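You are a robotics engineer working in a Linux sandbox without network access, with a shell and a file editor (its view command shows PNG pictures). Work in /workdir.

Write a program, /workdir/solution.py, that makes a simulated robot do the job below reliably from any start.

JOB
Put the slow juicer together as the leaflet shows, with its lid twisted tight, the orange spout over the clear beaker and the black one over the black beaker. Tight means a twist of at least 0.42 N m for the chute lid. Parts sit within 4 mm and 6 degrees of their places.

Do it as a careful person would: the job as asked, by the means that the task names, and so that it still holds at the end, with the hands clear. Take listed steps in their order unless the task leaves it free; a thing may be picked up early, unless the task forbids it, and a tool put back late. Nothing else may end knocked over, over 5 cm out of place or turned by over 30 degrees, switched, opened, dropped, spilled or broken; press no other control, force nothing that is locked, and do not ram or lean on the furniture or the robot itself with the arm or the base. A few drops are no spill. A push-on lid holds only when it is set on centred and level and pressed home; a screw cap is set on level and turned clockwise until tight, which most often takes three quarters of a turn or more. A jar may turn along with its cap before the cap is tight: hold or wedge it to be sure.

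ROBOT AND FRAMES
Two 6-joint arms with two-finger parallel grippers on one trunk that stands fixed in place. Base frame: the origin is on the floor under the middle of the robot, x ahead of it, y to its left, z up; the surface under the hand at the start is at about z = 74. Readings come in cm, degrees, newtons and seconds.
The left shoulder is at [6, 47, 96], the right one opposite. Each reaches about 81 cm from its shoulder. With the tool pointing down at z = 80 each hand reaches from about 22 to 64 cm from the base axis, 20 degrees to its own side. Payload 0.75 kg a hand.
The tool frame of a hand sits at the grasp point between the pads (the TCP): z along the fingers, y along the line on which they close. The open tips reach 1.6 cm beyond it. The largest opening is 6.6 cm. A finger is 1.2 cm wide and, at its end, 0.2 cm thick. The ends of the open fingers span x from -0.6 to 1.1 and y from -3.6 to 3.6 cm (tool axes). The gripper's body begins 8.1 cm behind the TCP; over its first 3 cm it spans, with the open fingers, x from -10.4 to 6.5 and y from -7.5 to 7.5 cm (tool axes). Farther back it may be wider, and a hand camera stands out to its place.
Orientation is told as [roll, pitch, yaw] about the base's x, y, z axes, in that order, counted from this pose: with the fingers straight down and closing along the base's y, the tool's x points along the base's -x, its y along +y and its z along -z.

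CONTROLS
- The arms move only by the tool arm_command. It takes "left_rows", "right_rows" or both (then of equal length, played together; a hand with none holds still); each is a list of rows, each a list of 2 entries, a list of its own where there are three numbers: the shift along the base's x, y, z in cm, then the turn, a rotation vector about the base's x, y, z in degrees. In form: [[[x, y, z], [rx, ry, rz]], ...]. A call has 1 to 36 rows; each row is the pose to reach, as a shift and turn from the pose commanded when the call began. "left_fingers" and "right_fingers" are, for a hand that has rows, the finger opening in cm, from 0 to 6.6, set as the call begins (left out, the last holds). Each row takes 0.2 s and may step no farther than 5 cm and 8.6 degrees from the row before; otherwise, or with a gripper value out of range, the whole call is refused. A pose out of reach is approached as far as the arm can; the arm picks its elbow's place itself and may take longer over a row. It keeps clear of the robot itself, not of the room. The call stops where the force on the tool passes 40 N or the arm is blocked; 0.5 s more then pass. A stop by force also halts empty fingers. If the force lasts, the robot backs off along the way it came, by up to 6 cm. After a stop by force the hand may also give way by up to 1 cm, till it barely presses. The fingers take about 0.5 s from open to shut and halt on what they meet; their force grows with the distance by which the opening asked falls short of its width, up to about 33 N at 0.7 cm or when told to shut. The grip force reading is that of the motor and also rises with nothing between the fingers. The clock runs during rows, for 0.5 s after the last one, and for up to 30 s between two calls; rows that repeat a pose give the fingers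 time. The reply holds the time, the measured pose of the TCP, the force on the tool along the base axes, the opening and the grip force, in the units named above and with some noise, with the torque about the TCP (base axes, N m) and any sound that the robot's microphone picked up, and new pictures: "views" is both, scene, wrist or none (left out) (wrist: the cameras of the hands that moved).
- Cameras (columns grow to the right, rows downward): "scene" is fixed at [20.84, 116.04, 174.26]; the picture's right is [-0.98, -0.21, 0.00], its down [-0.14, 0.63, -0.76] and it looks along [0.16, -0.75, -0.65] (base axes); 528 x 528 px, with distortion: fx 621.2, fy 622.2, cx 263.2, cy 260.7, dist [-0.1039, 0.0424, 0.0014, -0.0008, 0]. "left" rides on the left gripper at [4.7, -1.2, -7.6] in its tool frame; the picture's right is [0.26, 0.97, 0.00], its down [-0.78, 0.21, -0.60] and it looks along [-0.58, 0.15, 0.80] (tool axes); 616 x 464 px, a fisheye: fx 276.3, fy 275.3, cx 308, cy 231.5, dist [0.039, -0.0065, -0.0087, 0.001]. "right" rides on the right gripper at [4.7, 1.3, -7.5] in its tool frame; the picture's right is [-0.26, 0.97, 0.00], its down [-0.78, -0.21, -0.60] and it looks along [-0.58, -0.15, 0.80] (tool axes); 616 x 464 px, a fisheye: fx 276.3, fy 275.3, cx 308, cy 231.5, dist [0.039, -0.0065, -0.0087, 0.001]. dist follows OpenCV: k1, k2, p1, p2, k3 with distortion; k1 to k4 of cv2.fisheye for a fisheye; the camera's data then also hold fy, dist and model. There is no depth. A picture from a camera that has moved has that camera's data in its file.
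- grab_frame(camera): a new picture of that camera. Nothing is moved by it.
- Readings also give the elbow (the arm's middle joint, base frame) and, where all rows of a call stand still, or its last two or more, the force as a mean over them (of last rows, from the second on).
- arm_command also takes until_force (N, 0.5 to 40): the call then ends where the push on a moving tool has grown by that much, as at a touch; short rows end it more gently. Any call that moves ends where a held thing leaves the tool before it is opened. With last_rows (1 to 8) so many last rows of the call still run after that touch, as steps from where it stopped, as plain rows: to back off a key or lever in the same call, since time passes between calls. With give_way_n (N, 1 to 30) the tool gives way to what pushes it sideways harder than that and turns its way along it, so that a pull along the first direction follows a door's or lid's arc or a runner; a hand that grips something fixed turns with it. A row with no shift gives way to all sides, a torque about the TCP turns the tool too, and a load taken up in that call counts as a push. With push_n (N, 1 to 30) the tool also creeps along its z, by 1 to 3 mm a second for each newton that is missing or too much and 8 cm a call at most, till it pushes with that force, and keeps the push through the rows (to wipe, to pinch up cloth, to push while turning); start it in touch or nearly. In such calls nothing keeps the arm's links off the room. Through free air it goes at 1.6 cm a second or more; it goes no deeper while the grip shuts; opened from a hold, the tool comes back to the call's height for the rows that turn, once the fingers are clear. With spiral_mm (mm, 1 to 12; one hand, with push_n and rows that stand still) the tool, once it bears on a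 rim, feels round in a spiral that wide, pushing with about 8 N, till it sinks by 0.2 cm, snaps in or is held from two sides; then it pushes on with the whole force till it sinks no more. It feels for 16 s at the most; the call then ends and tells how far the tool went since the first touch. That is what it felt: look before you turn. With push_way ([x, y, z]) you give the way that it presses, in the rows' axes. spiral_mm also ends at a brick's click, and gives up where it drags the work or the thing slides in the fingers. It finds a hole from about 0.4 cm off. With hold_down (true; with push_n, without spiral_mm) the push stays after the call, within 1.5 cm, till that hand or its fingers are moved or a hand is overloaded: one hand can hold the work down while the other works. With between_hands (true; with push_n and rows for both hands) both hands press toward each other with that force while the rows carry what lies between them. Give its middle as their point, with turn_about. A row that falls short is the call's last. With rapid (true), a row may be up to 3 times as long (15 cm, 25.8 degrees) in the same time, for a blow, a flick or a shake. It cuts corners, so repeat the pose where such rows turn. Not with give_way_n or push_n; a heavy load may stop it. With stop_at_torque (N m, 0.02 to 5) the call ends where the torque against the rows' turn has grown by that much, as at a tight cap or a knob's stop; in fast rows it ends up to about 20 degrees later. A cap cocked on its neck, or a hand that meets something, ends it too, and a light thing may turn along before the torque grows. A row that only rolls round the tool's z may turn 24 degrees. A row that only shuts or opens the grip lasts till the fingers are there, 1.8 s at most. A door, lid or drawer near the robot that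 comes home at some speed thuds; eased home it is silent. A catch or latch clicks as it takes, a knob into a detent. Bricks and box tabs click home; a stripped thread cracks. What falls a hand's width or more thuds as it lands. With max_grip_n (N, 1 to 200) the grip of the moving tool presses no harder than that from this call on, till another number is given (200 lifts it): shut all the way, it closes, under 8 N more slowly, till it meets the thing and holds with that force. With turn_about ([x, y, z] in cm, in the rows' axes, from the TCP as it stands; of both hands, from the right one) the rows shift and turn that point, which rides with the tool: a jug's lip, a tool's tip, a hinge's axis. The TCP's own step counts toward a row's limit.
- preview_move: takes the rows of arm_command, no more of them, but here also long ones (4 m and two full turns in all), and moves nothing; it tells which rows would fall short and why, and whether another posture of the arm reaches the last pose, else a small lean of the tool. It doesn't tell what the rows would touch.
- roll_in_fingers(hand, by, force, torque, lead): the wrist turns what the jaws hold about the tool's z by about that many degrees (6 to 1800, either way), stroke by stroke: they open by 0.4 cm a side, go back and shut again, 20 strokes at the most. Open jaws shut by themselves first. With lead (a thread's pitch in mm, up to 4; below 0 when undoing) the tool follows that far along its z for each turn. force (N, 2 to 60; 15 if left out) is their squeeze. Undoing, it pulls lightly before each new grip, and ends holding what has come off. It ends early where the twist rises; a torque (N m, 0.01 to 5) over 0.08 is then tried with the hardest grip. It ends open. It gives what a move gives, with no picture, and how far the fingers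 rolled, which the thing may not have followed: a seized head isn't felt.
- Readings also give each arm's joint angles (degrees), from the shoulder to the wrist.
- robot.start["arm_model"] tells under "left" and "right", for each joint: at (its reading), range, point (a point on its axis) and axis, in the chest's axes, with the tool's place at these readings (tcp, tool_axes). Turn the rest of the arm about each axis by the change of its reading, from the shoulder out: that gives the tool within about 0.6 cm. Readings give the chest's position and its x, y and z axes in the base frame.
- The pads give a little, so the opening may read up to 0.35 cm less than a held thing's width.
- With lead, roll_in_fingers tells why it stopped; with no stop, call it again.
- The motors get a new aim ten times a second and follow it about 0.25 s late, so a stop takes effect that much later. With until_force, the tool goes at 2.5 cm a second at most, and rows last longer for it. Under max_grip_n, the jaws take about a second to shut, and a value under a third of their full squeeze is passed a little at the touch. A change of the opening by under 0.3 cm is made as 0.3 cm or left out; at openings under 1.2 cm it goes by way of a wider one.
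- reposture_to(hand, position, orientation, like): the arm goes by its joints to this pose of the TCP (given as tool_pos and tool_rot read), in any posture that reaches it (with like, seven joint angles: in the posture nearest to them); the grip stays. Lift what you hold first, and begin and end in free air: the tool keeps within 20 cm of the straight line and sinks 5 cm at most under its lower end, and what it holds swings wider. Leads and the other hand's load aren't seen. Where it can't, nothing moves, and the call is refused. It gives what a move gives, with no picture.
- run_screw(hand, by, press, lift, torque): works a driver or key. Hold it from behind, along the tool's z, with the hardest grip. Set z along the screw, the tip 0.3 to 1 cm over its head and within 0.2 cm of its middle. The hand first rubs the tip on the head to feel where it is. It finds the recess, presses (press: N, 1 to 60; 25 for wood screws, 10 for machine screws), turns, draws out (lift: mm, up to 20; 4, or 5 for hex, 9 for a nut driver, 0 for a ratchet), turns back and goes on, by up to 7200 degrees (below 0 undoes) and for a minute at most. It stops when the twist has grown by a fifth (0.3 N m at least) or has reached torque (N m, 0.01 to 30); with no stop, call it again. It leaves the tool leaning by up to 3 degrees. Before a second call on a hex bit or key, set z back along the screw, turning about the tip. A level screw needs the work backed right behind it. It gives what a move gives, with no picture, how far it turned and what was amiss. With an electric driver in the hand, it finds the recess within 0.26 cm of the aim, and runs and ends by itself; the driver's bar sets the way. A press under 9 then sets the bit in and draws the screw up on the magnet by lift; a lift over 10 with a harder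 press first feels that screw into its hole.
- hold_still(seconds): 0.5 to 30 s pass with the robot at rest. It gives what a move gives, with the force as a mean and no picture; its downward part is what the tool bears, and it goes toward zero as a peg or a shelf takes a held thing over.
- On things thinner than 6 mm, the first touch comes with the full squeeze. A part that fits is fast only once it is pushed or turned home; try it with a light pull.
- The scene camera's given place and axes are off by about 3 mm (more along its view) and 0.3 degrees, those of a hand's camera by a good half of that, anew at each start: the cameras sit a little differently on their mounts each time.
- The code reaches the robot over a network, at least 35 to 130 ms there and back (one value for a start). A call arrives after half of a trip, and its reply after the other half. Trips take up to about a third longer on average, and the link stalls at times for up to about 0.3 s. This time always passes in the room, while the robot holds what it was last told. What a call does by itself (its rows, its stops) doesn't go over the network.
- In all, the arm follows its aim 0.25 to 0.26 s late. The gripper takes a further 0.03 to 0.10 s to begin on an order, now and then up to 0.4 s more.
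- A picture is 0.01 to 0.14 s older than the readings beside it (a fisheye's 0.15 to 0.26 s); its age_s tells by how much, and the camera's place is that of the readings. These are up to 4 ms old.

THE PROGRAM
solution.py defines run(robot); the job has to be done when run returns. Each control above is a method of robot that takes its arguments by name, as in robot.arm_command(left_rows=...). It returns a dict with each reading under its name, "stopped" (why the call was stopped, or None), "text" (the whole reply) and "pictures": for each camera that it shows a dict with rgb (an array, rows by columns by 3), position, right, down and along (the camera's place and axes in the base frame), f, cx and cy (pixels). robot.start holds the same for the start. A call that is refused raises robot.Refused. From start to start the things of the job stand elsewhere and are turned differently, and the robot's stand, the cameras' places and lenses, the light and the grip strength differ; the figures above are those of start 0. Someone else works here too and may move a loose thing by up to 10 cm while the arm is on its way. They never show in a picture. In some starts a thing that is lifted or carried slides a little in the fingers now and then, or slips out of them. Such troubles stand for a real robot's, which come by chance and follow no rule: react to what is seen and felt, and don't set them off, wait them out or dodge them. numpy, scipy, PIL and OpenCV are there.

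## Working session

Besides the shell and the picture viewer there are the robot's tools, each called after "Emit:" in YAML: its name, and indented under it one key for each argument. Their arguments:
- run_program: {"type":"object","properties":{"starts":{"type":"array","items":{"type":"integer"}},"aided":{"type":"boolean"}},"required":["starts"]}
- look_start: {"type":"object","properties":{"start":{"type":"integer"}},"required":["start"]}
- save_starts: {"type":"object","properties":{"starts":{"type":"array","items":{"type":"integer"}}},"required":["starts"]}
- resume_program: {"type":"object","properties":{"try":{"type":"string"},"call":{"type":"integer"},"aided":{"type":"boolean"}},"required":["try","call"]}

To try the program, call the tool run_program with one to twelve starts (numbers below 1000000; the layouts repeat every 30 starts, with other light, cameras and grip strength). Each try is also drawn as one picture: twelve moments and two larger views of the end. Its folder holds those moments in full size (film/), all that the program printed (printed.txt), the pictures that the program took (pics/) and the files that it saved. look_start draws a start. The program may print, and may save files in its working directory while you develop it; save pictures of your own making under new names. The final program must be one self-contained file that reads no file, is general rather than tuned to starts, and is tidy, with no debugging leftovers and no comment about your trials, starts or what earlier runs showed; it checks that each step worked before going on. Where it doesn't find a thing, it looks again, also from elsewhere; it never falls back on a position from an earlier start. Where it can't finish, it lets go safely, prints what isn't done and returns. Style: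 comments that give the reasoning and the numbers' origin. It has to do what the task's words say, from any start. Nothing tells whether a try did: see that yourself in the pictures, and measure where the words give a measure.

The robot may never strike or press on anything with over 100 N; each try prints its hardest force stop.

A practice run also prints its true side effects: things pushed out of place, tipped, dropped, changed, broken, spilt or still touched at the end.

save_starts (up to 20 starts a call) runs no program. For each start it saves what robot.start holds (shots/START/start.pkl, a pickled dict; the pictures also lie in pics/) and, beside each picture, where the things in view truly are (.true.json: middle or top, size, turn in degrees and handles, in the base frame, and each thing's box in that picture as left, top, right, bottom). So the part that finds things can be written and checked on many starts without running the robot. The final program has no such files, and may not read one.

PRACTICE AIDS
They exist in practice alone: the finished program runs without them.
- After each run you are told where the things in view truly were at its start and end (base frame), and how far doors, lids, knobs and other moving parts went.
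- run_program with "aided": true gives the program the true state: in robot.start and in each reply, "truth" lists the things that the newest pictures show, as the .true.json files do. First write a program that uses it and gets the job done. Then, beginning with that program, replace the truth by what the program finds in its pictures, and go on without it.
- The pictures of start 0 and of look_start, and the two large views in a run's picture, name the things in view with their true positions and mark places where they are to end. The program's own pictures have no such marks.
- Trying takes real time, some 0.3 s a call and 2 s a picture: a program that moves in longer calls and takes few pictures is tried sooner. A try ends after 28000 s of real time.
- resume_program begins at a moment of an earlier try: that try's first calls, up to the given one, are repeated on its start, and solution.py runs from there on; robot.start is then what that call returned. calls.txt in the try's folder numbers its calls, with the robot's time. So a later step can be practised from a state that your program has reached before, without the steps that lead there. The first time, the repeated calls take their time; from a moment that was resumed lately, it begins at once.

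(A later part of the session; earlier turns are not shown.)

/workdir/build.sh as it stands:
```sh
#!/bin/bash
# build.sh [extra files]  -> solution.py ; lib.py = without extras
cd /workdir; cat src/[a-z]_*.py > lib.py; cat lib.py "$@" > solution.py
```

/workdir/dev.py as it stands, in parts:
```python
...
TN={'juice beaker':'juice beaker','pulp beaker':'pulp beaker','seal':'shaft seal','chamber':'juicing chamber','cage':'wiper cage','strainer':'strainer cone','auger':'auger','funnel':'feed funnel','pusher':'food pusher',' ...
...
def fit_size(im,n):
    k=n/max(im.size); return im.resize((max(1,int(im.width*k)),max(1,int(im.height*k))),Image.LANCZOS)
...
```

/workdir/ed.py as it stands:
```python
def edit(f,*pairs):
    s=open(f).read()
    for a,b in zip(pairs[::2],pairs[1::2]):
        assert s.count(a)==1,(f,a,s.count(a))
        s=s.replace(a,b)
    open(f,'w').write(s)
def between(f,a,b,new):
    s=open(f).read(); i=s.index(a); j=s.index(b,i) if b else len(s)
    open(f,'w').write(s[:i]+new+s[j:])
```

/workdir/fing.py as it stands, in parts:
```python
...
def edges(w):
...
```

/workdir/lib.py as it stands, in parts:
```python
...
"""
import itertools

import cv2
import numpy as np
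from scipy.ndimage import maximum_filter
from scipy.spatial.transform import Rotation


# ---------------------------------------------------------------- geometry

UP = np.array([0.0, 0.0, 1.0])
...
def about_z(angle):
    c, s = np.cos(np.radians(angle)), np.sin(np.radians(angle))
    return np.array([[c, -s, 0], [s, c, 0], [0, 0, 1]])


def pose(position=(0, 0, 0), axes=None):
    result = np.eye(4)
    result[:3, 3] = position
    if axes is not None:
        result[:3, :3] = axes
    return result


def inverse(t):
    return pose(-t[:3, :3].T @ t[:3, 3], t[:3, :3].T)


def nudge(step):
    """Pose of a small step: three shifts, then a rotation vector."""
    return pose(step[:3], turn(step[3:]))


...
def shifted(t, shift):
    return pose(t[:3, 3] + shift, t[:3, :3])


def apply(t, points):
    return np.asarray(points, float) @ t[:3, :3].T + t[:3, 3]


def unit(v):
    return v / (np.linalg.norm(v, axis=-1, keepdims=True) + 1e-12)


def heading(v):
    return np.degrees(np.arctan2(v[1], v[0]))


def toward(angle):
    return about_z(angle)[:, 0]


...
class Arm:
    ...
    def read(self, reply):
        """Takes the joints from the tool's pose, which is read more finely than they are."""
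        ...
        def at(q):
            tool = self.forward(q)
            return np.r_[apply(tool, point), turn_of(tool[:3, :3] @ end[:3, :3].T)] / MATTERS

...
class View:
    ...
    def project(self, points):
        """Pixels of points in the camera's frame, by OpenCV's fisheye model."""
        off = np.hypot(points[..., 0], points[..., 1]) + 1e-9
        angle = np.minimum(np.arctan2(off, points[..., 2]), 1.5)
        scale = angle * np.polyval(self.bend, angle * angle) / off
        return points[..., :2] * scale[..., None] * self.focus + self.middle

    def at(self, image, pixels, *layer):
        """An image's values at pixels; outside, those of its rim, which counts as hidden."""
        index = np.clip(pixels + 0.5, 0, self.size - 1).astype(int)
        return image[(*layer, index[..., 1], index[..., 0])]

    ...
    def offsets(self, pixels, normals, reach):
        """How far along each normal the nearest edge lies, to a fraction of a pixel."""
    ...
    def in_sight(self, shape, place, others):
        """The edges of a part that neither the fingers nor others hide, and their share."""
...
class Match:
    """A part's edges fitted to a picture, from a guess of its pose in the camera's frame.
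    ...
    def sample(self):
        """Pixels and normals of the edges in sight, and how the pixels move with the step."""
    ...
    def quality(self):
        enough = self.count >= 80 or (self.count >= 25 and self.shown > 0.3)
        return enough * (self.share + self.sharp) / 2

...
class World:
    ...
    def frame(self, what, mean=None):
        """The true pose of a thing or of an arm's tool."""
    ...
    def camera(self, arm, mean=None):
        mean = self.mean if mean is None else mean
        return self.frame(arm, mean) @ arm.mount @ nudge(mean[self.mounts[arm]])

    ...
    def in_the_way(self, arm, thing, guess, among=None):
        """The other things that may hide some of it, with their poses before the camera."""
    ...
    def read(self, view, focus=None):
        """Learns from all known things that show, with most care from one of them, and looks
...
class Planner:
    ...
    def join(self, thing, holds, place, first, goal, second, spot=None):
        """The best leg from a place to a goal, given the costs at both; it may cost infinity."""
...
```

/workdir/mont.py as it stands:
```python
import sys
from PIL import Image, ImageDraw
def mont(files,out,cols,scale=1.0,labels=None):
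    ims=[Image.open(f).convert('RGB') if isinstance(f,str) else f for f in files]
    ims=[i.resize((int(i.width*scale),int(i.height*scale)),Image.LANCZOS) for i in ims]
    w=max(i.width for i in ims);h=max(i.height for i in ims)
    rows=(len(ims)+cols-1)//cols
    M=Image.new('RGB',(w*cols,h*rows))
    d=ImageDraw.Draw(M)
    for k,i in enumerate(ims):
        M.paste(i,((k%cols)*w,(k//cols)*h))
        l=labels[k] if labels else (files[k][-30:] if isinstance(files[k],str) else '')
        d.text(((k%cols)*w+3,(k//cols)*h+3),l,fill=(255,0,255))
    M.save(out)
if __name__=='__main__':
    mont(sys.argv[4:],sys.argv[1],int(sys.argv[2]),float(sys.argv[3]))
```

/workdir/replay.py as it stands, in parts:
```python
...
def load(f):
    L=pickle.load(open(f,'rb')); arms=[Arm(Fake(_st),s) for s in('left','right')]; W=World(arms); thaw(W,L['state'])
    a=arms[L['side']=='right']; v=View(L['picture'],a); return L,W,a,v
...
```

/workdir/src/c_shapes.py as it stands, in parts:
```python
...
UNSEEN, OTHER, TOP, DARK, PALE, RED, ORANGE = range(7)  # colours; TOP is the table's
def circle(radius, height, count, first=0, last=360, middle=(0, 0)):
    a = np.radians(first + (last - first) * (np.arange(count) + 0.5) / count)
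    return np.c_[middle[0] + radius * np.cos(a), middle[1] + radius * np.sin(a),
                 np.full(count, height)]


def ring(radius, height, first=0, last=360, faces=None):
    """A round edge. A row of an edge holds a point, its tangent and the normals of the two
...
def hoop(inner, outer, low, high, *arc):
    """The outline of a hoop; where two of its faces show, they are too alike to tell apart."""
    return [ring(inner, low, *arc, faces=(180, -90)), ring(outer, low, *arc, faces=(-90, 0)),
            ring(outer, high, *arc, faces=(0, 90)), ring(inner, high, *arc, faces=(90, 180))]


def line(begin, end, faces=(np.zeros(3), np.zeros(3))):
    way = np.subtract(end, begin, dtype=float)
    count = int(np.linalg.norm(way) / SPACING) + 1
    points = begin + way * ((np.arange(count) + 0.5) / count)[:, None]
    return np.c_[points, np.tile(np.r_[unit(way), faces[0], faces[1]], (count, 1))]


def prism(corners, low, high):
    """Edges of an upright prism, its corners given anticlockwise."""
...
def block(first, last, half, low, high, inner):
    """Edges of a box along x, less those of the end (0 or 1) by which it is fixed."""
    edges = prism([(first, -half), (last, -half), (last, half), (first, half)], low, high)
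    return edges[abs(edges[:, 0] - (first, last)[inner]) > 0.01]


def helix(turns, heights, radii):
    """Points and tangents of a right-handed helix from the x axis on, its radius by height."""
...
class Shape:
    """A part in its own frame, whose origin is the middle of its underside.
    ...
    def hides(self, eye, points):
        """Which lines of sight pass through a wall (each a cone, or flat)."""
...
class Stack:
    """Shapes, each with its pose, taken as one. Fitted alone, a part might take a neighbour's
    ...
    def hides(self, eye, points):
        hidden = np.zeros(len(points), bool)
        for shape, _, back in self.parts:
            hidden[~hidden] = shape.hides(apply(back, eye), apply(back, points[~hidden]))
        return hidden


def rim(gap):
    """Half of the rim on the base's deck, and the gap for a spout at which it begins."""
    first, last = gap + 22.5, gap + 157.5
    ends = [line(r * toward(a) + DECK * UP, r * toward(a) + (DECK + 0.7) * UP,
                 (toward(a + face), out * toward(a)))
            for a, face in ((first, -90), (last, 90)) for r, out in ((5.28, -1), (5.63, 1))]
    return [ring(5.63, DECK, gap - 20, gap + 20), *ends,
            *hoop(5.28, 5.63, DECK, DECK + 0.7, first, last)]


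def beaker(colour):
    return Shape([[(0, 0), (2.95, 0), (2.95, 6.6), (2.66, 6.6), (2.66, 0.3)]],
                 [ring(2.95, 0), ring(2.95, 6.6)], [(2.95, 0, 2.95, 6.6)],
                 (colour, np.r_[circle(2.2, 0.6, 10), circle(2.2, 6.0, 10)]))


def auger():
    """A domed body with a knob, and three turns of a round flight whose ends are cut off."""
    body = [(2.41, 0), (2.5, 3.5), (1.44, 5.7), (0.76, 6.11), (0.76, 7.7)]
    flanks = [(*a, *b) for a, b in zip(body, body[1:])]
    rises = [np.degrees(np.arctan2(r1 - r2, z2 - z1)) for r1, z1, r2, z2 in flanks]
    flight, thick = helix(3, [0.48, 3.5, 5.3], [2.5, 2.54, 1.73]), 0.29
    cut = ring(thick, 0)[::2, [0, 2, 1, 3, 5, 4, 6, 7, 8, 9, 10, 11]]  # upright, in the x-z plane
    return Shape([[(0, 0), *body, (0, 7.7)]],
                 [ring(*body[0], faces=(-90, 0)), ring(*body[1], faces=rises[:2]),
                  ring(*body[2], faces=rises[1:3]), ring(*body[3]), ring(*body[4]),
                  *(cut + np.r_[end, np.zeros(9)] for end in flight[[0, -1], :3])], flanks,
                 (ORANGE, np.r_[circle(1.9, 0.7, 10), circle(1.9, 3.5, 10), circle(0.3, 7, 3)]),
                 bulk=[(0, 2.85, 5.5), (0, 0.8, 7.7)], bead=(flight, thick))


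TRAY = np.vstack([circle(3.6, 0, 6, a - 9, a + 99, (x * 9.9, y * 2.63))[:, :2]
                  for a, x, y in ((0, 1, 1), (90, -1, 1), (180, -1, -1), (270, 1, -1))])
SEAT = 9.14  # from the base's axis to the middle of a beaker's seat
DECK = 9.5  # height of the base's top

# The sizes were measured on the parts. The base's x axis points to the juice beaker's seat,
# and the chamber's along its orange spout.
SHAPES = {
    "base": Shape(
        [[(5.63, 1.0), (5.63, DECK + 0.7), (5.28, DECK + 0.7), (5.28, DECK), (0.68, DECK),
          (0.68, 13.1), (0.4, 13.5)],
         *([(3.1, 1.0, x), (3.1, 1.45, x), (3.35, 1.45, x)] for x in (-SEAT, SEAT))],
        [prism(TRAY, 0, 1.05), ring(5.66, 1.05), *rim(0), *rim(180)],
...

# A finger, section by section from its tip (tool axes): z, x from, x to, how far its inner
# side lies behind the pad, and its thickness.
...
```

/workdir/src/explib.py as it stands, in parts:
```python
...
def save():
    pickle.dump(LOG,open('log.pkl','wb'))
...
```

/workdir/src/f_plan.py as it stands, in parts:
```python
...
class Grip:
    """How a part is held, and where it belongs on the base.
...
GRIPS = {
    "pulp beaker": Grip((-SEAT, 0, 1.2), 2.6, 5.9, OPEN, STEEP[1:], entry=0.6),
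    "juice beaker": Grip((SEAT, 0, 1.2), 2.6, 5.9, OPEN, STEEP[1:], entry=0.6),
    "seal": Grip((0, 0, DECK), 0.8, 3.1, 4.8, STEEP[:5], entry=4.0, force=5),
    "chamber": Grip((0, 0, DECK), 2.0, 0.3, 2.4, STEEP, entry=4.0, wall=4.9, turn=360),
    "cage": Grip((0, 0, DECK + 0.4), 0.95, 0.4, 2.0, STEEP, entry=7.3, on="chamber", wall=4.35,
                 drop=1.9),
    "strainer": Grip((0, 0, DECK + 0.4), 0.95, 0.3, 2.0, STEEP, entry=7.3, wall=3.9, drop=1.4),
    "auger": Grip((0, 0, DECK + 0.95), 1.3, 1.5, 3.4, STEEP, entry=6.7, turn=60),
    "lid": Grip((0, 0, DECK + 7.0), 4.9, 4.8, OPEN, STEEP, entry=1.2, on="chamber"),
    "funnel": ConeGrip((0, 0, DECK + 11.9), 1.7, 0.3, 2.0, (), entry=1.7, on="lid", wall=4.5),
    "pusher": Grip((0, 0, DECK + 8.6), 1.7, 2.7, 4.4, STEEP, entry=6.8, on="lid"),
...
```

```bash
cd /workdir; cat scale.py; echo ------; cat scale2.py; echo -----; cat ev.py; echo ----; cat refit.py; echo ---; ls runs
```

```text
from replay import *
from surv import looks
from scipy.optimize import least_squares
import os
def collect(fs):
    out=[]
    for f in fs:
        L,W,a,v=load(f); fits=W.read(v); cam=W.camera(a); O=[]
        for th in fits:
            t=L['truth'].get(TN[th.name])
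            if t is None or t['tilt']>3 or th.holder in W.arms and th.name=='seal': continue
            g=inverse(cam)@W.frame(th); e=inverse(g)[:3,3]; S=np.diag([.1,.1,.1,.7,.7,.01 if th.shape.round else 2])**2; S[:3,:3]+=np.outer(e,e)*.02**2
            m=Match(v,th.shape,g,S,W.in_the_way(a,th,g))
            if m.quality()>.75 and m.shown>.4: O.append((th.name,apply(m.pose,UP*th.shape.height/2),np.array(t['centre'])+UP*.04*(th.name in('base','chamber','auger')),'held' if th.holder in W.arms else 'on' if th.holder else 'free',m.shown))
        if len(O)>=3: out.append((f,cam,O))
    return out
if __name__=='__main__':
    fs=sorted(glob.glob('runs/01[024]*/look*.pkl')); k=int(sys.argv[1]); pickle.dump(collect(fs[k::2]),open('/tmp/sc%d.pkl'%k,'wb'))
------
from dev import *
from scipy.optimize import least_squares
D=sum((pickle.load(open('/tmp/sc%d.pkl'%k,'rb')) for k in(0,1)),[]); names=list(SHAPES); s=dict.fromkeys(names,0.)
for it in range(12):
    R=[]
    for f,cam,O in D:
        def res(x):
            b=inverse(cam@nudge(x)); r=[]
            for n,p,X,_,_ in O:
                q=apply(b,X); d=np.linalg.norm(q); u=q/d
                r+=[*(np.cross(u,p/np.linalg.norm(p))*d/np.hypot(.04,d/500)),(np.linalg.norm(p)/(1+s[n])-d)/np.hypot(.04,d*.008)]
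            return np.r_[r,x/[1,1,1,2,2,2]]
        x=least_squares(res,np.zeros(6),loss='soft_l1').x; b=inverse(cam@nudge(x))
        R+=[(n,np.linalg.norm(apply(b,X)),np.linalg.norm(p)/np.linalg.norm(apply(b,X))-1,w,np.degrees(np.arccos(unit(p)[2]))) for n,p,X,w,sh in O]
    if it<11:
        for n in names: s[n]=np.median([r[2] for r in R if r[0]==n])
    if it==4: break
print(len(D))
for n in names:
    o='%-13s'%n
    for w,lo,hi in(('free',0,22),('free',22,32),('free',32,45),('free',45,90),('on',0,90),('held',0,90)):
        e=np.array([r[2] for r in R if r[0]==n and r[3]==w and lo<r[1]<=hi])*100
        o+=' | %s%d: %+.1f±%.1f(%2d)'%(w[0],lo,np.median(e),1.48*np.median(abs(e-np.median(e))),len(e)) if len(e) else ' | '+' '*16
    print(o)
for lo in range(0,60,15): e=np.array([r[2]-s[r[0]] for r in R if lo<r[4]<=lo+15])*100; print(lo,'%.2f'%np.median(e),len(e))
-----
# per look: things put at their true places, arm offsets disturbed; error of the held thing against what it goes on
from replay import *
import lib
def cases(runs):
    for r in runs:
        d=glob.glob('runs/%s*'%r)[0]; T={}
        for f in sorted(glob.glob(d+'/look*.pkl')):
            L=pickle.load(open(f,'rb')); T.update(L['truth']); h=[n for n,(hh,l) in L['state']['things'].items() if hh==L['side']]
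            if h and TN[h[0]] in L['truth'] and TN['base'] in L['truth'] and np.linalg.norm(np.subtract(L['truth'][TN[h[0]]]['centre'],T[TN['base']]['centre'])[:2])<16: yield f,h[0],dict(T)
def one(f,h,T,dice,patch=None):
    L,W,a,v=load(f); H=W.things[h]; mid=lambda t:apply(W.frame(t),UP*t.shape.height/2); true=lambda t:np.array(T[TN[t.name]]['centre'])+UP*(.04 if t.name in('base','chamber','auger') else 0)
    for th in sorted(W.known(),key=lambda t:t.holder is not None):
        if th is not H and TN[th.name] in T: W.put(th,shifted(W.frame(th),true(th)-mid(th)),[.07,.07,.04,.2,.2,1],th.holder)
    s=W.joints[a]; W.cover[s]=W.cover[:,s]=0; W.loosen(s,[.3]*6); W.last[a]=a.q
    for _ in range(3):
        e=true(H)-mid(H); J=[]
        for k in range(3): W.mean[s.start+k]+=.01; J.append((true(H)-e-mid(H))/-.01); W.mean[s.start+k]-=.01
        W.mean[s.start:s.start+3]+=np.linalg.solve(np.array(J).T,e)
    W.mean[s]+=.22*dice.standard_normal(6); e0=mid(H)-true(H)
    fits=W.read(v,H); on=W.things[GRIPS[h].on]; e=(mid(H)-true(H))-(mid(on)-true(on))
    return e0,e,[t.name[:4] for t in fits if t is not H]
if __name__=='__main__':
    if 'nostack' in sys.argv: lib.World.match_stack=lambda s,v:None
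    dice=np.random.default_rng(0); E=[]; t0=time.time()
    for f,h,T in cases(['010','014']):
        e0,e,fs=one(f,h,T,dice)
        if not set(fs)&{'base','cham','stra'}: continue
        E.append(np.r_[e0,e])
        if 'all' in sys.argv: print(f[5:8],f[-7:-4],h,e0,e,*fs)
    E=np.array(E); print(len(E),'rms',np.sqrt((E**2).mean(0)),'mean',E.mean(0),'%.0fs'%(time.time()-t0))
----
from replay import *
import lib
def gather(name,runs,far=40,step=1):
    """views of a thing with its first pose guess"""
    out=[]
    for r in runs:
        for f in sorted(glob.glob('runs/%s*/look*.pkl'%r))[::step]:
            L=pickle.load(open(f,'rb'))
            if TN[name] not in L['truth'] or L['state']['things'][name][1] is None: continue
            t=L['truth'][TN[name]]
            if t['tilt']>3: continue
            if np.linalg.norm(np.array(L['picture']['position'])-t['centre'])>far: continue
            L,W,a,v=load(f); th=W.things[name]
            if th.holder in W.arms and th.holder is not a: continue
            fits=W.read(v); T=W.frame(th); T=T@pose(axes=about_z(t['yaw']-heading(T[:,0])))
            g=inverse(W.camera(a))@T; oth=W.in_the_way(a,th,g); m=Match(v,th.shape,g,np.diag([.3,.3,.3,2,2,1])**2,oth)
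            if m.shown>.45 and m.count>30: out.append(dict(f=f,v=v,g=g,oth=oth,held=th.holder is a,d=np.linalg.norm(g[:3,3])))
    return out
def points(m):
    place=m.guess@nudge(m.step); P,T,_=m.view.in_sight(m.shape,place,m.others)
    return P,T,inverse(place)[:3,3]
def refit(make,p,views,fixed=(),reaches=(5,4,3,3,2,2,2),prior=.15,spread=(.25,.25,.25,1.5,1.5,2)):
    keys=[k for k in p if k not in fixed]; p=dict(p); p0=dict(p)
    for reach in reaches:
        S=make(**p); Ss=[make(**{**p,k:p[k]+.02}) for k in keys]; A=np.eye(len(keys))/prior**2; b=np.array([p0[k]-p[k] for k in keys])/prior**2; sh=[]
        for V in views:
            m=Match(V['v'],S,V['g'],np.diag(spread)**2,V['oth']); V['m']=m
            if m.count<20: continue
            sh.append((m.share,m.sharp)); px,n,mv=m.sample(); P,T,eye=points(m); off=m.view.offsets(px,n,reach); ok=np.isfinite(off)
            J=[]
            for S2 in Ss:
                Q,U=S2.outline(eye); d=Q[None]-P[:,None]; al=(d*U[None]).sum(2); pe=d-al[...,None]*U[None]; k=((pe**2).sum(2)+.01*al**2+.02*(1-(T@U.T)**2)).argmin(1)
                dp=pe[np.arange(len(P)),k]; dp[np.linalg.norm(dp,axis=1)>.07]=0
                J.append(((m.view.project(apply(m.pose,P+dp))-px)*n).sum(1)/.02)
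            J=np.array(J).T[ok]; R=np.einsum('ni,nij->nj',n,mv)[ok]; e=off[ok]; w=1/(1+(2.5*e/reach)**2)/1.5**2
            H=(R.T*w)@R+m.prior; B=(J.T*w)@R; Hi=np.linalg.inv(H)
            A+=(J.T*w)@J-B@Hi@B.T; b+=(J.T*w)@e-B@Hi@((R.T*w)@e-m.prior@m.step)
        x=np.linalg.solve(A,b)
        for k,d in zip(keys,x): p[k]+=float(np.clip(d,-.15,.15))
        print(np.mean(sh,0),' '.join('%s=%.2f'%(k,p[k]) for k in keys))
    print('sd',' '.join('%s=%.2f'%(k,s) for k,s in zip(keys,np.sqrt(np.diag(np.linalg.inv(A))))))
    return p
def sheet(views,n=8,size=330,S=4):
    vs=sorted(views,key=lambda V:V['d'])[:n]
    mont([fit_size(draw(V['v'],[V['m']],S=S,pad=8),size) for V in vs],'v/a.png',4,1,labels=['%s %.0f %.0f/%.0f'%(V['f'][-7:-4],V['d'],100*V['m'].share,100*V['m'].sharp) for V in vs])
---
003_start15
004_start15
005_start15
006_start0
007_start0
008_start0
009_start30
009_start31
009_start32
009_start33
009_start34
009_start35
009_start36
009_start37
009_start38
009_start39
010_start30
011_start30
012_start41
012_start42
012_start43
012_start44
014_start30
```

```bash
cd /workdir; cat replay.py; cat dev.py; python - <<'E'
import json,glob,collections
S=collections.defaultdict(set)
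for f in glob.glob('shots/*/pics/*scene.true.json'):
    d=json.load(open(f)); 
    for t in (d if isinstance(d,list) else d.get('things',d)):
        S[t['name']].add(tuple(t['size']))
for k,v in S.items(): print(k,list(v)[:4],len(v))
E
```

```text
from dev import *
import lib
_src=open('src/dbg.py').read(); exec(_src[_src.index('def freeze'):_src.index('def true_foot')])
_st=pickle.load(open('shots/0/start.pkl','rb'))
def load(f):
    L=pickle.load(open(f,'rb')); arms=[Arm(Fake(_st),s) for s in('left','right')]; W=World(arms); thaw(W,L['state'])
    a=arms[L['side']=='right']; v=View(L['picture'],a); return L,W,a,v
def show(f,names=None,crop=True,size=390,S=2):
    L,W,a,v=load(f); ms=[]; lab=f[-7:-4]
    orig=W.match; seen={}
    def match(view,th,*k,**kw): seen[th]=orig(view,th,*k,**kw); return seen[th]
    W.match=match; fits=W.read(v,W.things.get(L.get('asked',L['focus'])))
    for th,m in seen.items():
        if (names and th.name in names) or (not names and (th.name==L['focus'] or (not crop and m.count>10))):
            m=fits.get(th,m); ms.append(m); lab+=' %s%.0f/%.0f%s'%(th.name[:4],100*m.share,100*m.sharp,'' if th in fits else '!')
    im=draw(v,ms,S=S,crop=crop,pad=25)
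    if not crop: im=im.crop((40*S,130*S,576*S,464*S))
    return fit_size(im,size),lab
if __name__=='__main__':
    d=glob.glob('runs/%s*'%sys.argv[1])[0]; out=[]
    for a in sys.argv[2:]:
        n=int(a.rstrip('f')); out.append(show('%s/look%03d.pkl'%(d,n),crop=not a.endswith('f'),size=520 if any(x.endswith('f') for x in sys.argv[2:]) else 380))
    mont([o[0] for o in out],'v/a.png',3 if out[0][0].width>400 else 4,1,labels=[o[1] for o in out])
import pickle,glob,time,sys,numpy as np,cv2
from PIL import Image
from lib import *
from mont import mont
np.set_printoptions(precision=2,suppress=True,linewidth=200,floatmode='fixed')
TN={'juice beaker':'juice beaker','pulp beaker':'pulp beaker','seal':'shaft seal','chamber':'juicing chamber','cage':'wiper cage','strainer':'strainer cone','auger':'auger','funnel':'feed funnel','pusher':'food pusher','lid':'chute lid','base':'slow juicer base'}
class Fake:
    def __init__(s,st): s.start=st
def truth_of(st,log):
    T={t['name']:t for t in st.get('truth',[])}
    for e in log:
        for t in e['rep'].get('truth',[]): T.setdefault(t['name'],t)
    return {n:pose(np.r_[T[m]['centre'][:2],74],about_z(T[m]['yaw'])) for n,m in TN.items() if m in T}
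def draw(view,items,S=2,crop=True,pad=14,gamma=.75):
    im=cv2.resize(view.rgb,None,fx=S,fy=S,interpolation=cv2.INTER_CUBIC).clip(0,255); im=(255*(im/255.)**gamma).astype(np.uint8); U=[]
    for m in items:
        px,n,_=m.sample()
        if len(px)==0: continue
        off=view.offsets(px,n,2); U.append(px)
        for u,o in zip(px,off): cv2.circle(im,(int((u[0]+.5)*S*16-8),int((u[1]+.5)*S*16-8)),14,(0,255,255) if abs(o)<1.5 else (255,0,255),-1,cv2.LINE_AA,4)
    if crop and U:
        U=np.vstack(U); lo=np.maximum(U.min(0)-pad,0).astype(int)*S; hi=(U.max(0)+pad).astype(int)*S; im=im[lo[1]:hi[1],lo[0]:hi[0]]
    return Image.fromarray(im[::-1,::-1])
def fit_size(im,n):
    k=n/max(im.size); return im.resize((max(1,int(im.width*k)),max(1,int(im.height*k))),Image.LANCZOS)
PAL=np.array([(60,0,60),(0,160,0),(240,230,150),(0,0,0),(120,180,255),(255,0,0),(255,140,0)],np.uint8)
juice beaker [(5.9, 5.9, 6.6)] 1
pulp beaker [(5.9, 5.9, 6.6)] 1
shaft seal [(3.1, 3.1, 1.0)] 1
juicing chamber [(17.6, 10.1, 7.5)] 1
wiper cage [(9.1, 9.1, 6.4)] 1
strainer cone [(8.1, 8.1, 6.8)] 1
auger [(5.4, 5.4, 7.7)] 1
feed funnel [(9.3, 9.3, 3.4)] 1
food pusher [(4.7, 4.7, 7.8)] 1
chute lid [(11.1, 11.1, 6.6)] 1
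slow juicer base [(27.0, 12.5, 13.5)] 1
juicer leaflet [(42.0, 19.3, 26.5)] 1
```

```bash
cd /workdir; ./build.sh; cat > bund.py <<'E'
# joint fit of radial / vertical scale of each shape with things at their true places
from replay import *
from multiprocessing import Pool
names=list(SHAPES)
def prep(f):
    L,W,a,v=load(f); fits=W.read(v); cam=W.camera(a); O=[]
    for th in fits:
        t=L['truth'].get(TN[th.name])
        if t is None or t['tilt']>1 or th.holder in W.arms: continue
        if fits[th].quality()<.75 or fits[th].shown<.3: continue
        F=W.frame(th); c=np.array(t['centre'])+UP*.04*(th.name in('base','chamber','auger'))
        if th.holder is None: c[2]=74+th.shape.height/2
        O.append((th.name,pose(c-UP*th.shape.height/2,about_z(heading(F[:,0]))),inverse(cam)@F,W.in_the_way(a,th,inverse(cam)@F),th.holder is None))
    if len(O)<3: return None
    out=[]
    for n,X,g,oth,free in O:
        sh=SHAPES[n]; m=Match(v,sh,g,np.diag([.05,.05,.05,.3,.3,.01 if sh.round else 1])**2,oth); place=m.pose
        P,T,_=v.in_sight(sh,place,oth); px,nn,_=m.sample(); off=v.offsets(px,nn,2.5); ok=np.isfinite(off)
        out.append((n,X,P[ok],px[ok]+off[ok,None]*nn[ok],nn[ok],free))
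    return f,cam,(v.focus,v.middle,v.bend),out
if __name__=='__main__':
    fs=sorted(glob.glob('runs/01[024]*/look*.pkl'))
    with Pool(2) as p: D=[d for d in p.map(prep,fs) if d]
    pickle.dump(D,open('/tmp/bund.pkl','wb')); print(len(D))
E
time python bund.py
cat > bund2.py <<'E'
from dev import *
names=list(SHAPES); D=pickle.load(open('/tmp/bund.pkl','rb'))
def proj(I,p):
    off=np.hypot(p[:,0],p[:,1])+1e-9; a=np.arctan2(off,p[:,2]); s=a*np.polyval(I[2],a*a)/off
    return p[:,:2]*s[:,None]*I[0]+I[1]
NP=3; S=np.zeros((len(names),NP)); X=[np.zeros(6+4*len(d[3])) for d in D]
def res(d,x,S):
    f,cam,I,O=d; b=inverse(cam@nudge(x[:6])); r=[]
    for k,(n,T,P,u,nn,free) in enumerate(O):
        s=S[names.index(n)]; y=x[6+4*k:10+4*k]; h=SHAPES[n].height
        rad=np.hypot(P[:,0],P[:,1])[:,None]+1e-6
        Q=P*[1+s[0]/100,1+s[0]/100,1]+np.outer(P[:,2]/h*s[1]+s[2],UP)
        r.append(((proj(I,apply(b@shifted(T,y[:3])@pose(axes=about_z(y[3])),Q))-u)*nn).sum(1))
    return np.concatenate(r)
for it in range(5):
    A=np.diag(np.tile([1/5**2,1/.1**2,1/.1**2],len(names))); b=-A@S.ravel(); keep=[]; tot=[]
    for d,x in zip(D,X):
        r=res(d,x,S); w=1/(1+(r/.8)**2)/1.5**2; tot.append(np.mean(1/(1+(r/.6)**2)))
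        Jx=np.array([(res(d,x+e,S)-r)/1e-3 for e in np.eye(len(x))*1e-3]).T
        Js=np.zeros((len(r),S.size))
        for n in {o[0] for o in d[3]}:
            for j in range(NP):
                k=names.index(n)*NP+j; e=np.zeros(S.size); e[k]=1e-3; Js[:,k]=(res(d,x,S+e.reshape(S.shape))-r)/1e-3
        pr=np.diag(1/np.r_[[1,1,1,2,2,2],np.concatenate([[.035,.035,.005 if o[5] else .04,.01 if SHAPES[o[0]].round else 3] for o in d[3]])]**2)
        H=np.linalg.inv((Jx.T*w)@Jx+pr); B=(Js.T*w)@Jx; gx=-(Jx.T*w)@r-pr@x
        A+=(Js.T*w)@Js-B@H@B.T; b+=-(Js.T*w)@r-B@H@gx; keep.append((H,B,gx))
    ds=np.linalg.solve(A,b) if it else np.zeros(S.size); S+=ds.reshape(S.shape)
    for x,(H,B,gx) in zip(X,keep): x+=H@(gx-B.T@ds)
    print(np.mean(tot))
sd=np.sqrt(np.diag(np.linalg.inv(A))).reshape(S.shape)
for n,s,e in zip(names,S,sd): print('%-13s'%n,s,e)
pickle.dump((S,X),open('/tmp/bund2.pkl','wb'))
E
time python bund2.py
```

```text
141
0.21702452538348033
0.464788651283211
0.5785021841185893
0.6072167931147671
0.6148960054340165
base          [-1.21 -0.17  0.13] [0.04 0.01 0.03]
pulp beaker   [-3.50 -0.11  0.02] [0.17 0.02 0.03]
juice beaker  [-2.16 -0.13  0.07] [0.14 0.02 0.03]
seal          [-2.94 -0.04  0.01] [0.34 0.01 0.03]
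chamber       [-1.23 -0.11  0.04] [0.06 0.01 0.03]
cage          [-0.22 -0.01 -0.04] [0.08 0.01 0.03]
strainer      [-1.39 -0.04 -0.03] [0.09 0.01 0.03]
auger         [ 0.66 -0.10  0.06] [0.18 0.02 0.03]
lid           [-1.29 -0.12  0.05] [0.11 0.01 0.03]
funnel        [-2.61 -0.12  0.01] [0.09 0.01 0.03]
pusher        [-3.09 -0.19  0.01] [0.17 0.02 0.03]
real	1m52.744s
user	3m41.902s
sys	0m0.969s

real	0m7.252s
user	0m12.060s
sys	0m0.100s
```

```bash
cd /workdir; cat > seat.py <<'E'
from replay import *
D=pickle.load(open('/tmp/bund.pkl','rb')); S,X=pickle.load(open('/tmp/bund2.pkl','rb'))
L=pickle.load(open(sorted(glob.glob('runs/014*/look*.pkl'))[-1],'rb')); T=L['truth']
for n in('slow juicer base','juice beaker','pulp beaker'): print(n,T.get(n))
R=[]
for d,x in zip(D,X):
    f,cam,I,O=d
    k=[i for i,o in enumerate(O) if o[0]=='base']
    if not k or '012' not in f and f>'runs/010_start30/look030': continue
    k=k[0]; y=x[6+4*k:10+4*k]; P=inverse(cam@nudge(x[:6]))@shifted(O[k][1],y[:3])@pose(axes=about_z(y[3]))
    if np.linalg.norm(P[:3,3])>42: continue
    L,W,a,v=load(f); R.append((f,v,P))
print(len(R))
base=Stack([(SHAPES['base'],pose((0,0,.13),np.eye(3)*.988))])
def score(c,r,z):
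    s=[]
    for f,v,P in R:
        for sg in(-1,1):
            e=ring(r,z); p=e[:,:3]+[sg*c,0,0]; eye=inverse(P)[:3,3]
            ok=~SHAPES['base'].hides(eye,p+UP*.1); px=v.project(apply(P,p)); ok&=v.at(v.free,px)
            if ok.sum()<20: continue
            t=unit(v.project(apply(P,p+.01*e[:,3:6]))-px); o=v.offsets(px[ok],(t[:,::-1]*[1,-1])[ok],2)
            s.append(1/(1+(o/.6)**2))
    return np.concatenate(s).mean()
for z in (1.2,1.4,1.55,1.7):
  for r in(3.0,3.1,3.2,3.3,3.4):
    print(z,r,' '.join('%.2f'%score(c,r,z) for c in(8.9,9.0,9.05,9.1,9.2)))
E
python seat.py
```

```text
slow juicer base {'name': 'slow juicer base', 'centre': [48.0, -2.0, 80.7], 'size': [27.0, 12.5, 13.5], 'yaw': -90.0, 'tilt': 0, 'foot_top_z': [74.0, 87.5]}
juice beaker {'name': 'juice beaker', 'centre': [48.0, -11.1, 78.5], 'size': [5.9, 5.9, 6.6], 'yaw': 176.0, 'tilt': 0, 'foot_top_z': [75.2, 81.8]}
pulp beaker {'name': 'pulp beaker', 'centre': [48.0, 7.3, 78.5], 'size': [5.9, 5.9, 6.6], 'yaw': -3.0, 'tilt': 0, 'foot_top_z': [75.2, 81.8]}
40
1.2 3.0 0.34 0.41 0.42 0.44 0.44
1.2 3.1 0.42 0.42 0.42 0.41 0.41
1.2 3.2 0.40 0.49 0.48 0.42 0.42
1.2 3.3 0.43 0.41 0.39 0.39 0.43
1.2 3.4 0.37 0.37 0.37 0.38 0.40
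1.4 3.0 0.31 0.29 0.28 0.27 0.25
1.4 3.1 0.30 0.27 0.25 0.23 0.22
1.4 3.2 0.28 0.26 0.25 0.24 0.23
1.4 3.3 0.29 0.26 0.26 0.26 0.25
1.4 3.4 0.29 0.28 0.28 0.27 0.27
1.55 3.0 0.35 0.33 0.31 0.29 0.27
1.55 3.1 0.34 0.34 0.33 0.33 0.34
1.55 3.2 0.31 0.33 0.35 0.38 0.39
1.55 3.3 0.31 0.34 0.36 0.36 0.35
1.55 3.4 0.32 0.32 0.31 0.31 0.31
1.7 3.0 0.34 0.34 0.34 0.35 0.36
1.7 3.1 0.32 0.36 0.38 0.40 0.41
1.7 3.2 0.32 0.36 0.38 0.39 0.39
1.7 3.3 0.35 0.35 0.35 0.36 0.41
1.7 3.4 0.33 0.34 0.35 0.37 0.38
```

```bash
cd /workdir; python - <<'E'
s=open('seat.py').read(); s=s[:s.index('for z in (1.2')]
s+='''
import itertools
from scipy.optimize import minimize
for x0 in ((9.05,3.2,1.2),(9.1,3.15,1.7),(9.1,3.35,1.7),(9.1,3.4,1.15),(9.1,3.05,1.2)):
    r=minimize(lambda x:-score(*x),x0,method='Nelder-Mead',options=dict(initial_simplex=np.r_[[x0],x0+.06*np.eye(3)],maxfev=50)); print(x0,r.x,r.fun)
f,v,P=min(R,key=lambda r:np.linalg.norm(r[2][:3,3])); print(f)
px=v.project(apply(P,SHAPES['base'].edges[:,:3])); lo=np.maximum(px.min(0),0).astype(int); hi=px.max(0).astype(int)
im=Image.fromarray(v.rgb.clip(0,255).astype(np.uint8)[lo[1]:hi[1],lo[0]:hi[0]][::-1,::-1]); fit_size(im,900).save('v/a.png')
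'''
exec(s)
E
```

```text
slow juicer base {'name': 'slow juicer base', 'centre': [48.0, -2.0, 80.7], 'size': [27.0, 12.5, 13.5], 'yaw': -90.0, 'tilt': 0, 'foot_top_z': [74.0, 87.5]}
juice beaker {'name': 'juice beaker', 'centre': [48.0, -11.1, 78.5], 'size': [5.9, 5.9, 6.6], 'yaw': 176.0, 'tilt': 0, 'foot_top_z': [75.2, 81.8]}
pulp beaker {'name': 'pulp beaker', 'centre': [48.0, 7.3, 78.5], 'size': [5.9, 5.9, 6.6], 'yaw': -3.0, 'tilt': 0, 'foot_top_z': [75.2, 81.8]}
40
(9.05, 3.2, 1.2) [9.08 3.20 1.19] -0.49487341043595917
(9.1, 3.15, 1.7) [9.17 3.10 1.73] -0.4127562911118049
(9.1, 3.35, 1.7) [9.28 3.28 1.66] -0.44514841941821437
(9.1, 3.4, 1.15) [9.21 3.32 1.23] -0.47711513184162474
(9.1, 3.05, 1.2) [9.21 3.00 1.24] -0.501330339680813
runs/012_start42/look070.pkl
```

View /workdir/v/a.png

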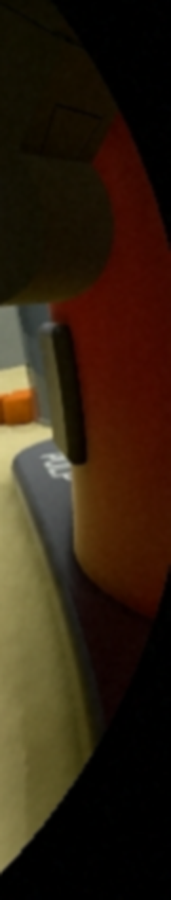

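```bash
cd /workdir; cp -r src old/src_1930; python - <<'E'
from ed import *
f='src/c_shapes.py'
between(f,'def rim(gap):','# A finger, section','''def rim(gap):
    """Half of the rim on the base's deck, and the gap for a spout at which it begins."""
    first, last = gap + 22.5, gap + 157.5
    ends = [line(r * toward(a) + DECK * UP, r * toward(a) + (DECK + 0.66) * UP,
                 (toward(a + face), out * toward(a)))
            for a, face in ((first, -90), (last, 90)) for r, out in ((5.22, -1), (5.56, 1))]
    return [ring(5.56, DECK, gap - 20, gap + 20), *ends,
            *hoop(5.22, 5.56, DECK, DECK + 0.66, first, last)]


def beaker(colour):
    return Shape([[(0, 0), (2.87, 0), (2.87, 6.48), (2.58, 6.48), (2.58, 0.3)]],
                 [ring(2.87, 0), ring(2.87, 6.48)], [(2.87, 0, 2.87, 6.48)],
                 (colour, np.r_[circle(2.2, 0.6, 10), circle(2.2, 6.0, 10)]))


def auger():
    """A domed body with a knob, and three turns of a round flight whose ends are cut off."""
    body = [(2.43, 0), (2.52, 3.47), (1.45, 5.64), (0.76, 6.05), (0.76, 7.62)]
    flanks = [(*a, *b) for a, b in zip(body, body[1:])]
    rises = [np.degrees(np.arctan2(r1 - r2, z2 - z1)) for r1, z1, r2, z2 in flanks]
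    flight, thick = helix(3, [0.49, 3.47, 5.25], [2.52, 2.56, 1.74]), 0.29
    cut = ring(thick, 0)[::2, [0, 2, 1, 3, 5, 4, 6, 7, 8, 9, 10, 11]]  # upright, in the x-z plane
    return Shape([[(0, 0), *body, (0, 7.62)]],
                 [ring(*body[0], faces=(-90, 0)), ring(*body[1], faces=rises[:2]),
                  ring(*body[2], faces=rises[1:3]), ring(*body[3]), ring(*body[4]),
                  *(cut + np.r_[end, np.zeros(9)] for end in flight[[0, -1], :3])], flanks,
                 (ORANGE, np.r_[circle(1.9, 0.7, 10), circle(1.9, 3.5, 10), circle(0.3, 7, 3)]),
                 bulk=[(0, 2.85, 5.5), (0, 0.8, 7.7)], bead=(flight, thick))


TRAY = np.vstack([circle(3.56, 0, 6, a - 9, a + 99, (x * 9.78, y * 2.6))[:, :2]
                  for a, x, y in ((0, 1, 1), (90, -1, 1), (180, -1, -1), (270, 1, -1))])
SEAT = 9.15  # from the base's axis to the middle of a beaker's seat
DECK = 9.48  # height of the base's top

# The sizes were measured on the parts. The base's x axis points to the juice beaker's seat,
# and the chamber's along its orange spout.
SHAPES = {
    "base": Shape(
        [[(5.56, 1.1), (5.56, DECK + 0.66), (5.22, DECK + 0.66), (5.22, DECK), (0.67, DECK),
          (0.67, 13.05), (0.4, 13.4)],
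         *([(3.1, 1.1, x), (3.1, 1.6, x), (3.35, 1.6, x)] for x in (-SEAT, SEAT))],
        [prism(TRAY, 0.08, 1.13), ring(5.59, 1.13), *rim(0), *rim(180)],
        [(5.56, 1.13, 5.56, DECK), (0.67, 10.8, 0.67, 13.0)],
        (RED, np.r_[circle(4.2, DECK, 12), circle(2.5, DECK, 6)]),
        bulk=[(0, 5.7, 10.3), (0, 0.7, 13.5), (-8, 6.8, 1.6), (0, 6.8, 1.4), (8, 6.8, 1.6)]),
    "pulp beaker": beaker(DARK),
    "juice beaker": beaker(PALE),
    "seal": Shape(
        [[(0.77, 0), (1.46, 0), (1.5, 0.84), (1.42, 0.95), (0.77, 0.86), (0.77, 0)]],
        [ring(1.46, 0), ring(1.5, 0.84), ring(1.42, 0.95, faces=(45, 90)), ring(0.77, 0.86)],
        [(1.5, 0.1, 1.5, 0.85)],
        (ORANGE, circle(1.15, 0.8, 12))),
    "chamber": Shape(
        [[(1.64, 0), (4.99, 0), (4.99, 7.39), (4.7, 7.39), (4.7, 0.1), (1.64, 0.1)]],
        [ring(4.99, 0), ring(4.99, 7.39), ring(4.7, 7.39), ring(1.64, 0.1),
         block(4.95, 6.52, 1.66, 0, 1.48, inner=0), block(6.52, 8.74, 0.91, 0, 1.51, inner=0),
         block(-8.76, -4.95, 1.65, 0, 2.51, inner=1)],
        [(4.99, 0, 4.99, 7.39)],
        (PALE, np.r_[circle(4.3, 0.4, 14), circle(3.0, 0.4, 10)]),
        [(ORANGE, line((5.5, 0, 1), (8.4, 0, 1))), (DARK, line((-8.4, 0, 1.5), (-5.5, 0, 1.5)))],
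        [(0, 5.05, 7.5), (5.6, 1.9, 1.5), (7.8, 1.3, 1.5), (-7.3, 2.3, 2.6)]),
    "cage": Shape(
        [[(4.06, 0), (4.38, 0), (4.38, 0.66), (4.06, 0.66), (4.06, 0)],
         [(4.12, 5.49), (4.52, 5.49), (4.52, 6.33), (4.12, 6.33), (4.12, 5.49)]],
        [*hoop(4.06, 4.38, 0, 0.66), *hoop(4.12, 4.52, 5.49, 6.33)], [],
        (PALE, np.r_[circle(4.2, 0.4, 12), circle(4.35, 6.0, 20)])),
    "strainer": Shape(
        [[(1.64, 0), (3.28, 0), (3.85, 5.78), (3.98, 5.78), (3.98, 6.7), (3.68, 6.7),
          (3.06, 0.26), (1.64, 0.26)]],
        [ring(3.28, 0), ring(3.98, 5.78), ring(3.98, 6.7), ring(3.68, 6.7), ring(1.64, 0.26)],
        [(3.28, 0, 3.85, 5.78), (3.98, 5.78, 3.98, 6.7)],
        (DARK, circle(3.55, 6.2, 20))),
    "auger": auger(),
    "lid": Shape(
        [[(2.1, 0.9), (5.48, 0), (5.48, 1.21), (2.37, 1.21), (2.37, 6.49), (2.1, 6.49),
          (2.1, 0.9)]],
        [ring(5.48, 0), ring(5.48, 1.21), ring(2.37, 1.21), ring(2.37, 6.49), ring(2.1, 6.49)],
        [(5.48, 0, 5.48, 1.21), (2.37, 1.21, 2.37, 6.49)],
        (PALE, np.r_[circle(4.8, 1.21, 16), circle(3.5, 1.21, 10)]),
        bulk=[(0, 5.55, 1.3), (0, 2.4, 6.6)]),
    "funnel": Shape(
        [[(2.45, 0), (2.75, 0), (2.75, 1.2), (4.56, 3.27), (4.27, 3.27), (2.52, 1.43),
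          (2.09, 1.43), (2.45, 0)]],
        [ring(2.75, 0), ring(4.56, 3.27), ring(2.09, 1.43)],
        [(2.75, 0, 2.75, 1.2), (2.75, 1.2, 4.56, 3.25)],
        (RED, circle(3.8, 2.9, 20))),
    "pusher": Shape(
        [[(0, 0), (1.84, 0), (1.89, 4.74), (2.28, 4.74), (2.28, 5.06), (1.05, 5.06),
          (1.05, 6.55), (1.34, 7.0), (1.34, 7.6), (0, 7.6)]],
        [ring(1.84, 0), ring(2.28, 4.74), ring(2.28, 5.06), ring(1.05, 5.06), ring(1.34, 7.6)],
        [(1.89, 0.1, 1.89, 4.74), (1.05, 5.06, 1.05, 6.55), (1.34, 7.0, 1.34, 7.6)],
        (DARK, np.r_[circle(1.4, 0.6, 8), circle(1.7, 5.0, 8), circle(0.7, 7.2, 4)])),
}

''')
edit('src/f_plan.py',
'Grip((-SEAT, 0, 1.2), 2.6, 5.9,','Grip((-SEAT, 0, 1.2), 2.5, 5.8,',
'Grip((SEAT, 0, 1.2), 2.6, 5.9,','Grip((SEAT, 0, 1.2), 2.5, 5.8,',
'Grip((0, 0, DECK), 0.8, 3.1, 4.8','Grip((0, 0, DECK), 0.75, 3.0, 4.8',
'wall=4.9,','wall=4.85,','wall=4.35,','wall=4.32,','wall=3.9,','wall=3.83,','wall=4.5)','wall=4.4)')
edit('bund.py',"if th.holder is None: c[2]=74+th.shape.height/2\n        O.append((th.name,pose(c-UP*th.shape.height/2,","if th.holder is None: c[2]=74+t['size'][2]/2\n        O.append((th.name,pose(c-UP*t['size'][2]/2,")
E
./build.sh; python bund.py; python bund2.py | tail -12; python ev.py
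```

```text
144
0.6153314664349987
base          [-0.15 -0.01  0.03] [0.04 0.01 0.03]
pulp beaker   [-1.12 -0.01  0.02] [0.17 0.02 0.03]
juice beaker  [ 0.29 -0.04  0.06] [0.14 0.02 0.03]
seal          [-0.45  0.01  0.01] [0.36 0.01 0.03]
chamber       [-0.13 -0.01  0.03] [0.06 0.01 0.03]
cage          [ 0.09  0.03 -0.03] [0.08 0.01 0.03]
strainer      [-0.13  0.04 -0.05] [0.09 0.01 0.03]
auger         [ 0.49 -0.06  0.06] [0.18 0.02 0.03]
lid           [-0.26 -0.06  0.05] [0.11 0.01 0.03]
funnel        [-0.12 -0.01  0.01] [0.10 0.01 0.03]
pusher        [-0.16 -0.05  0.03] [0.18 0.02 0.03]
27 rms [0.22 0.18 0.24 0.17 0.08 0.13] mean [ 0.05 -0.07 -0.04  0.01 -0.04 -0.03] 13s
```

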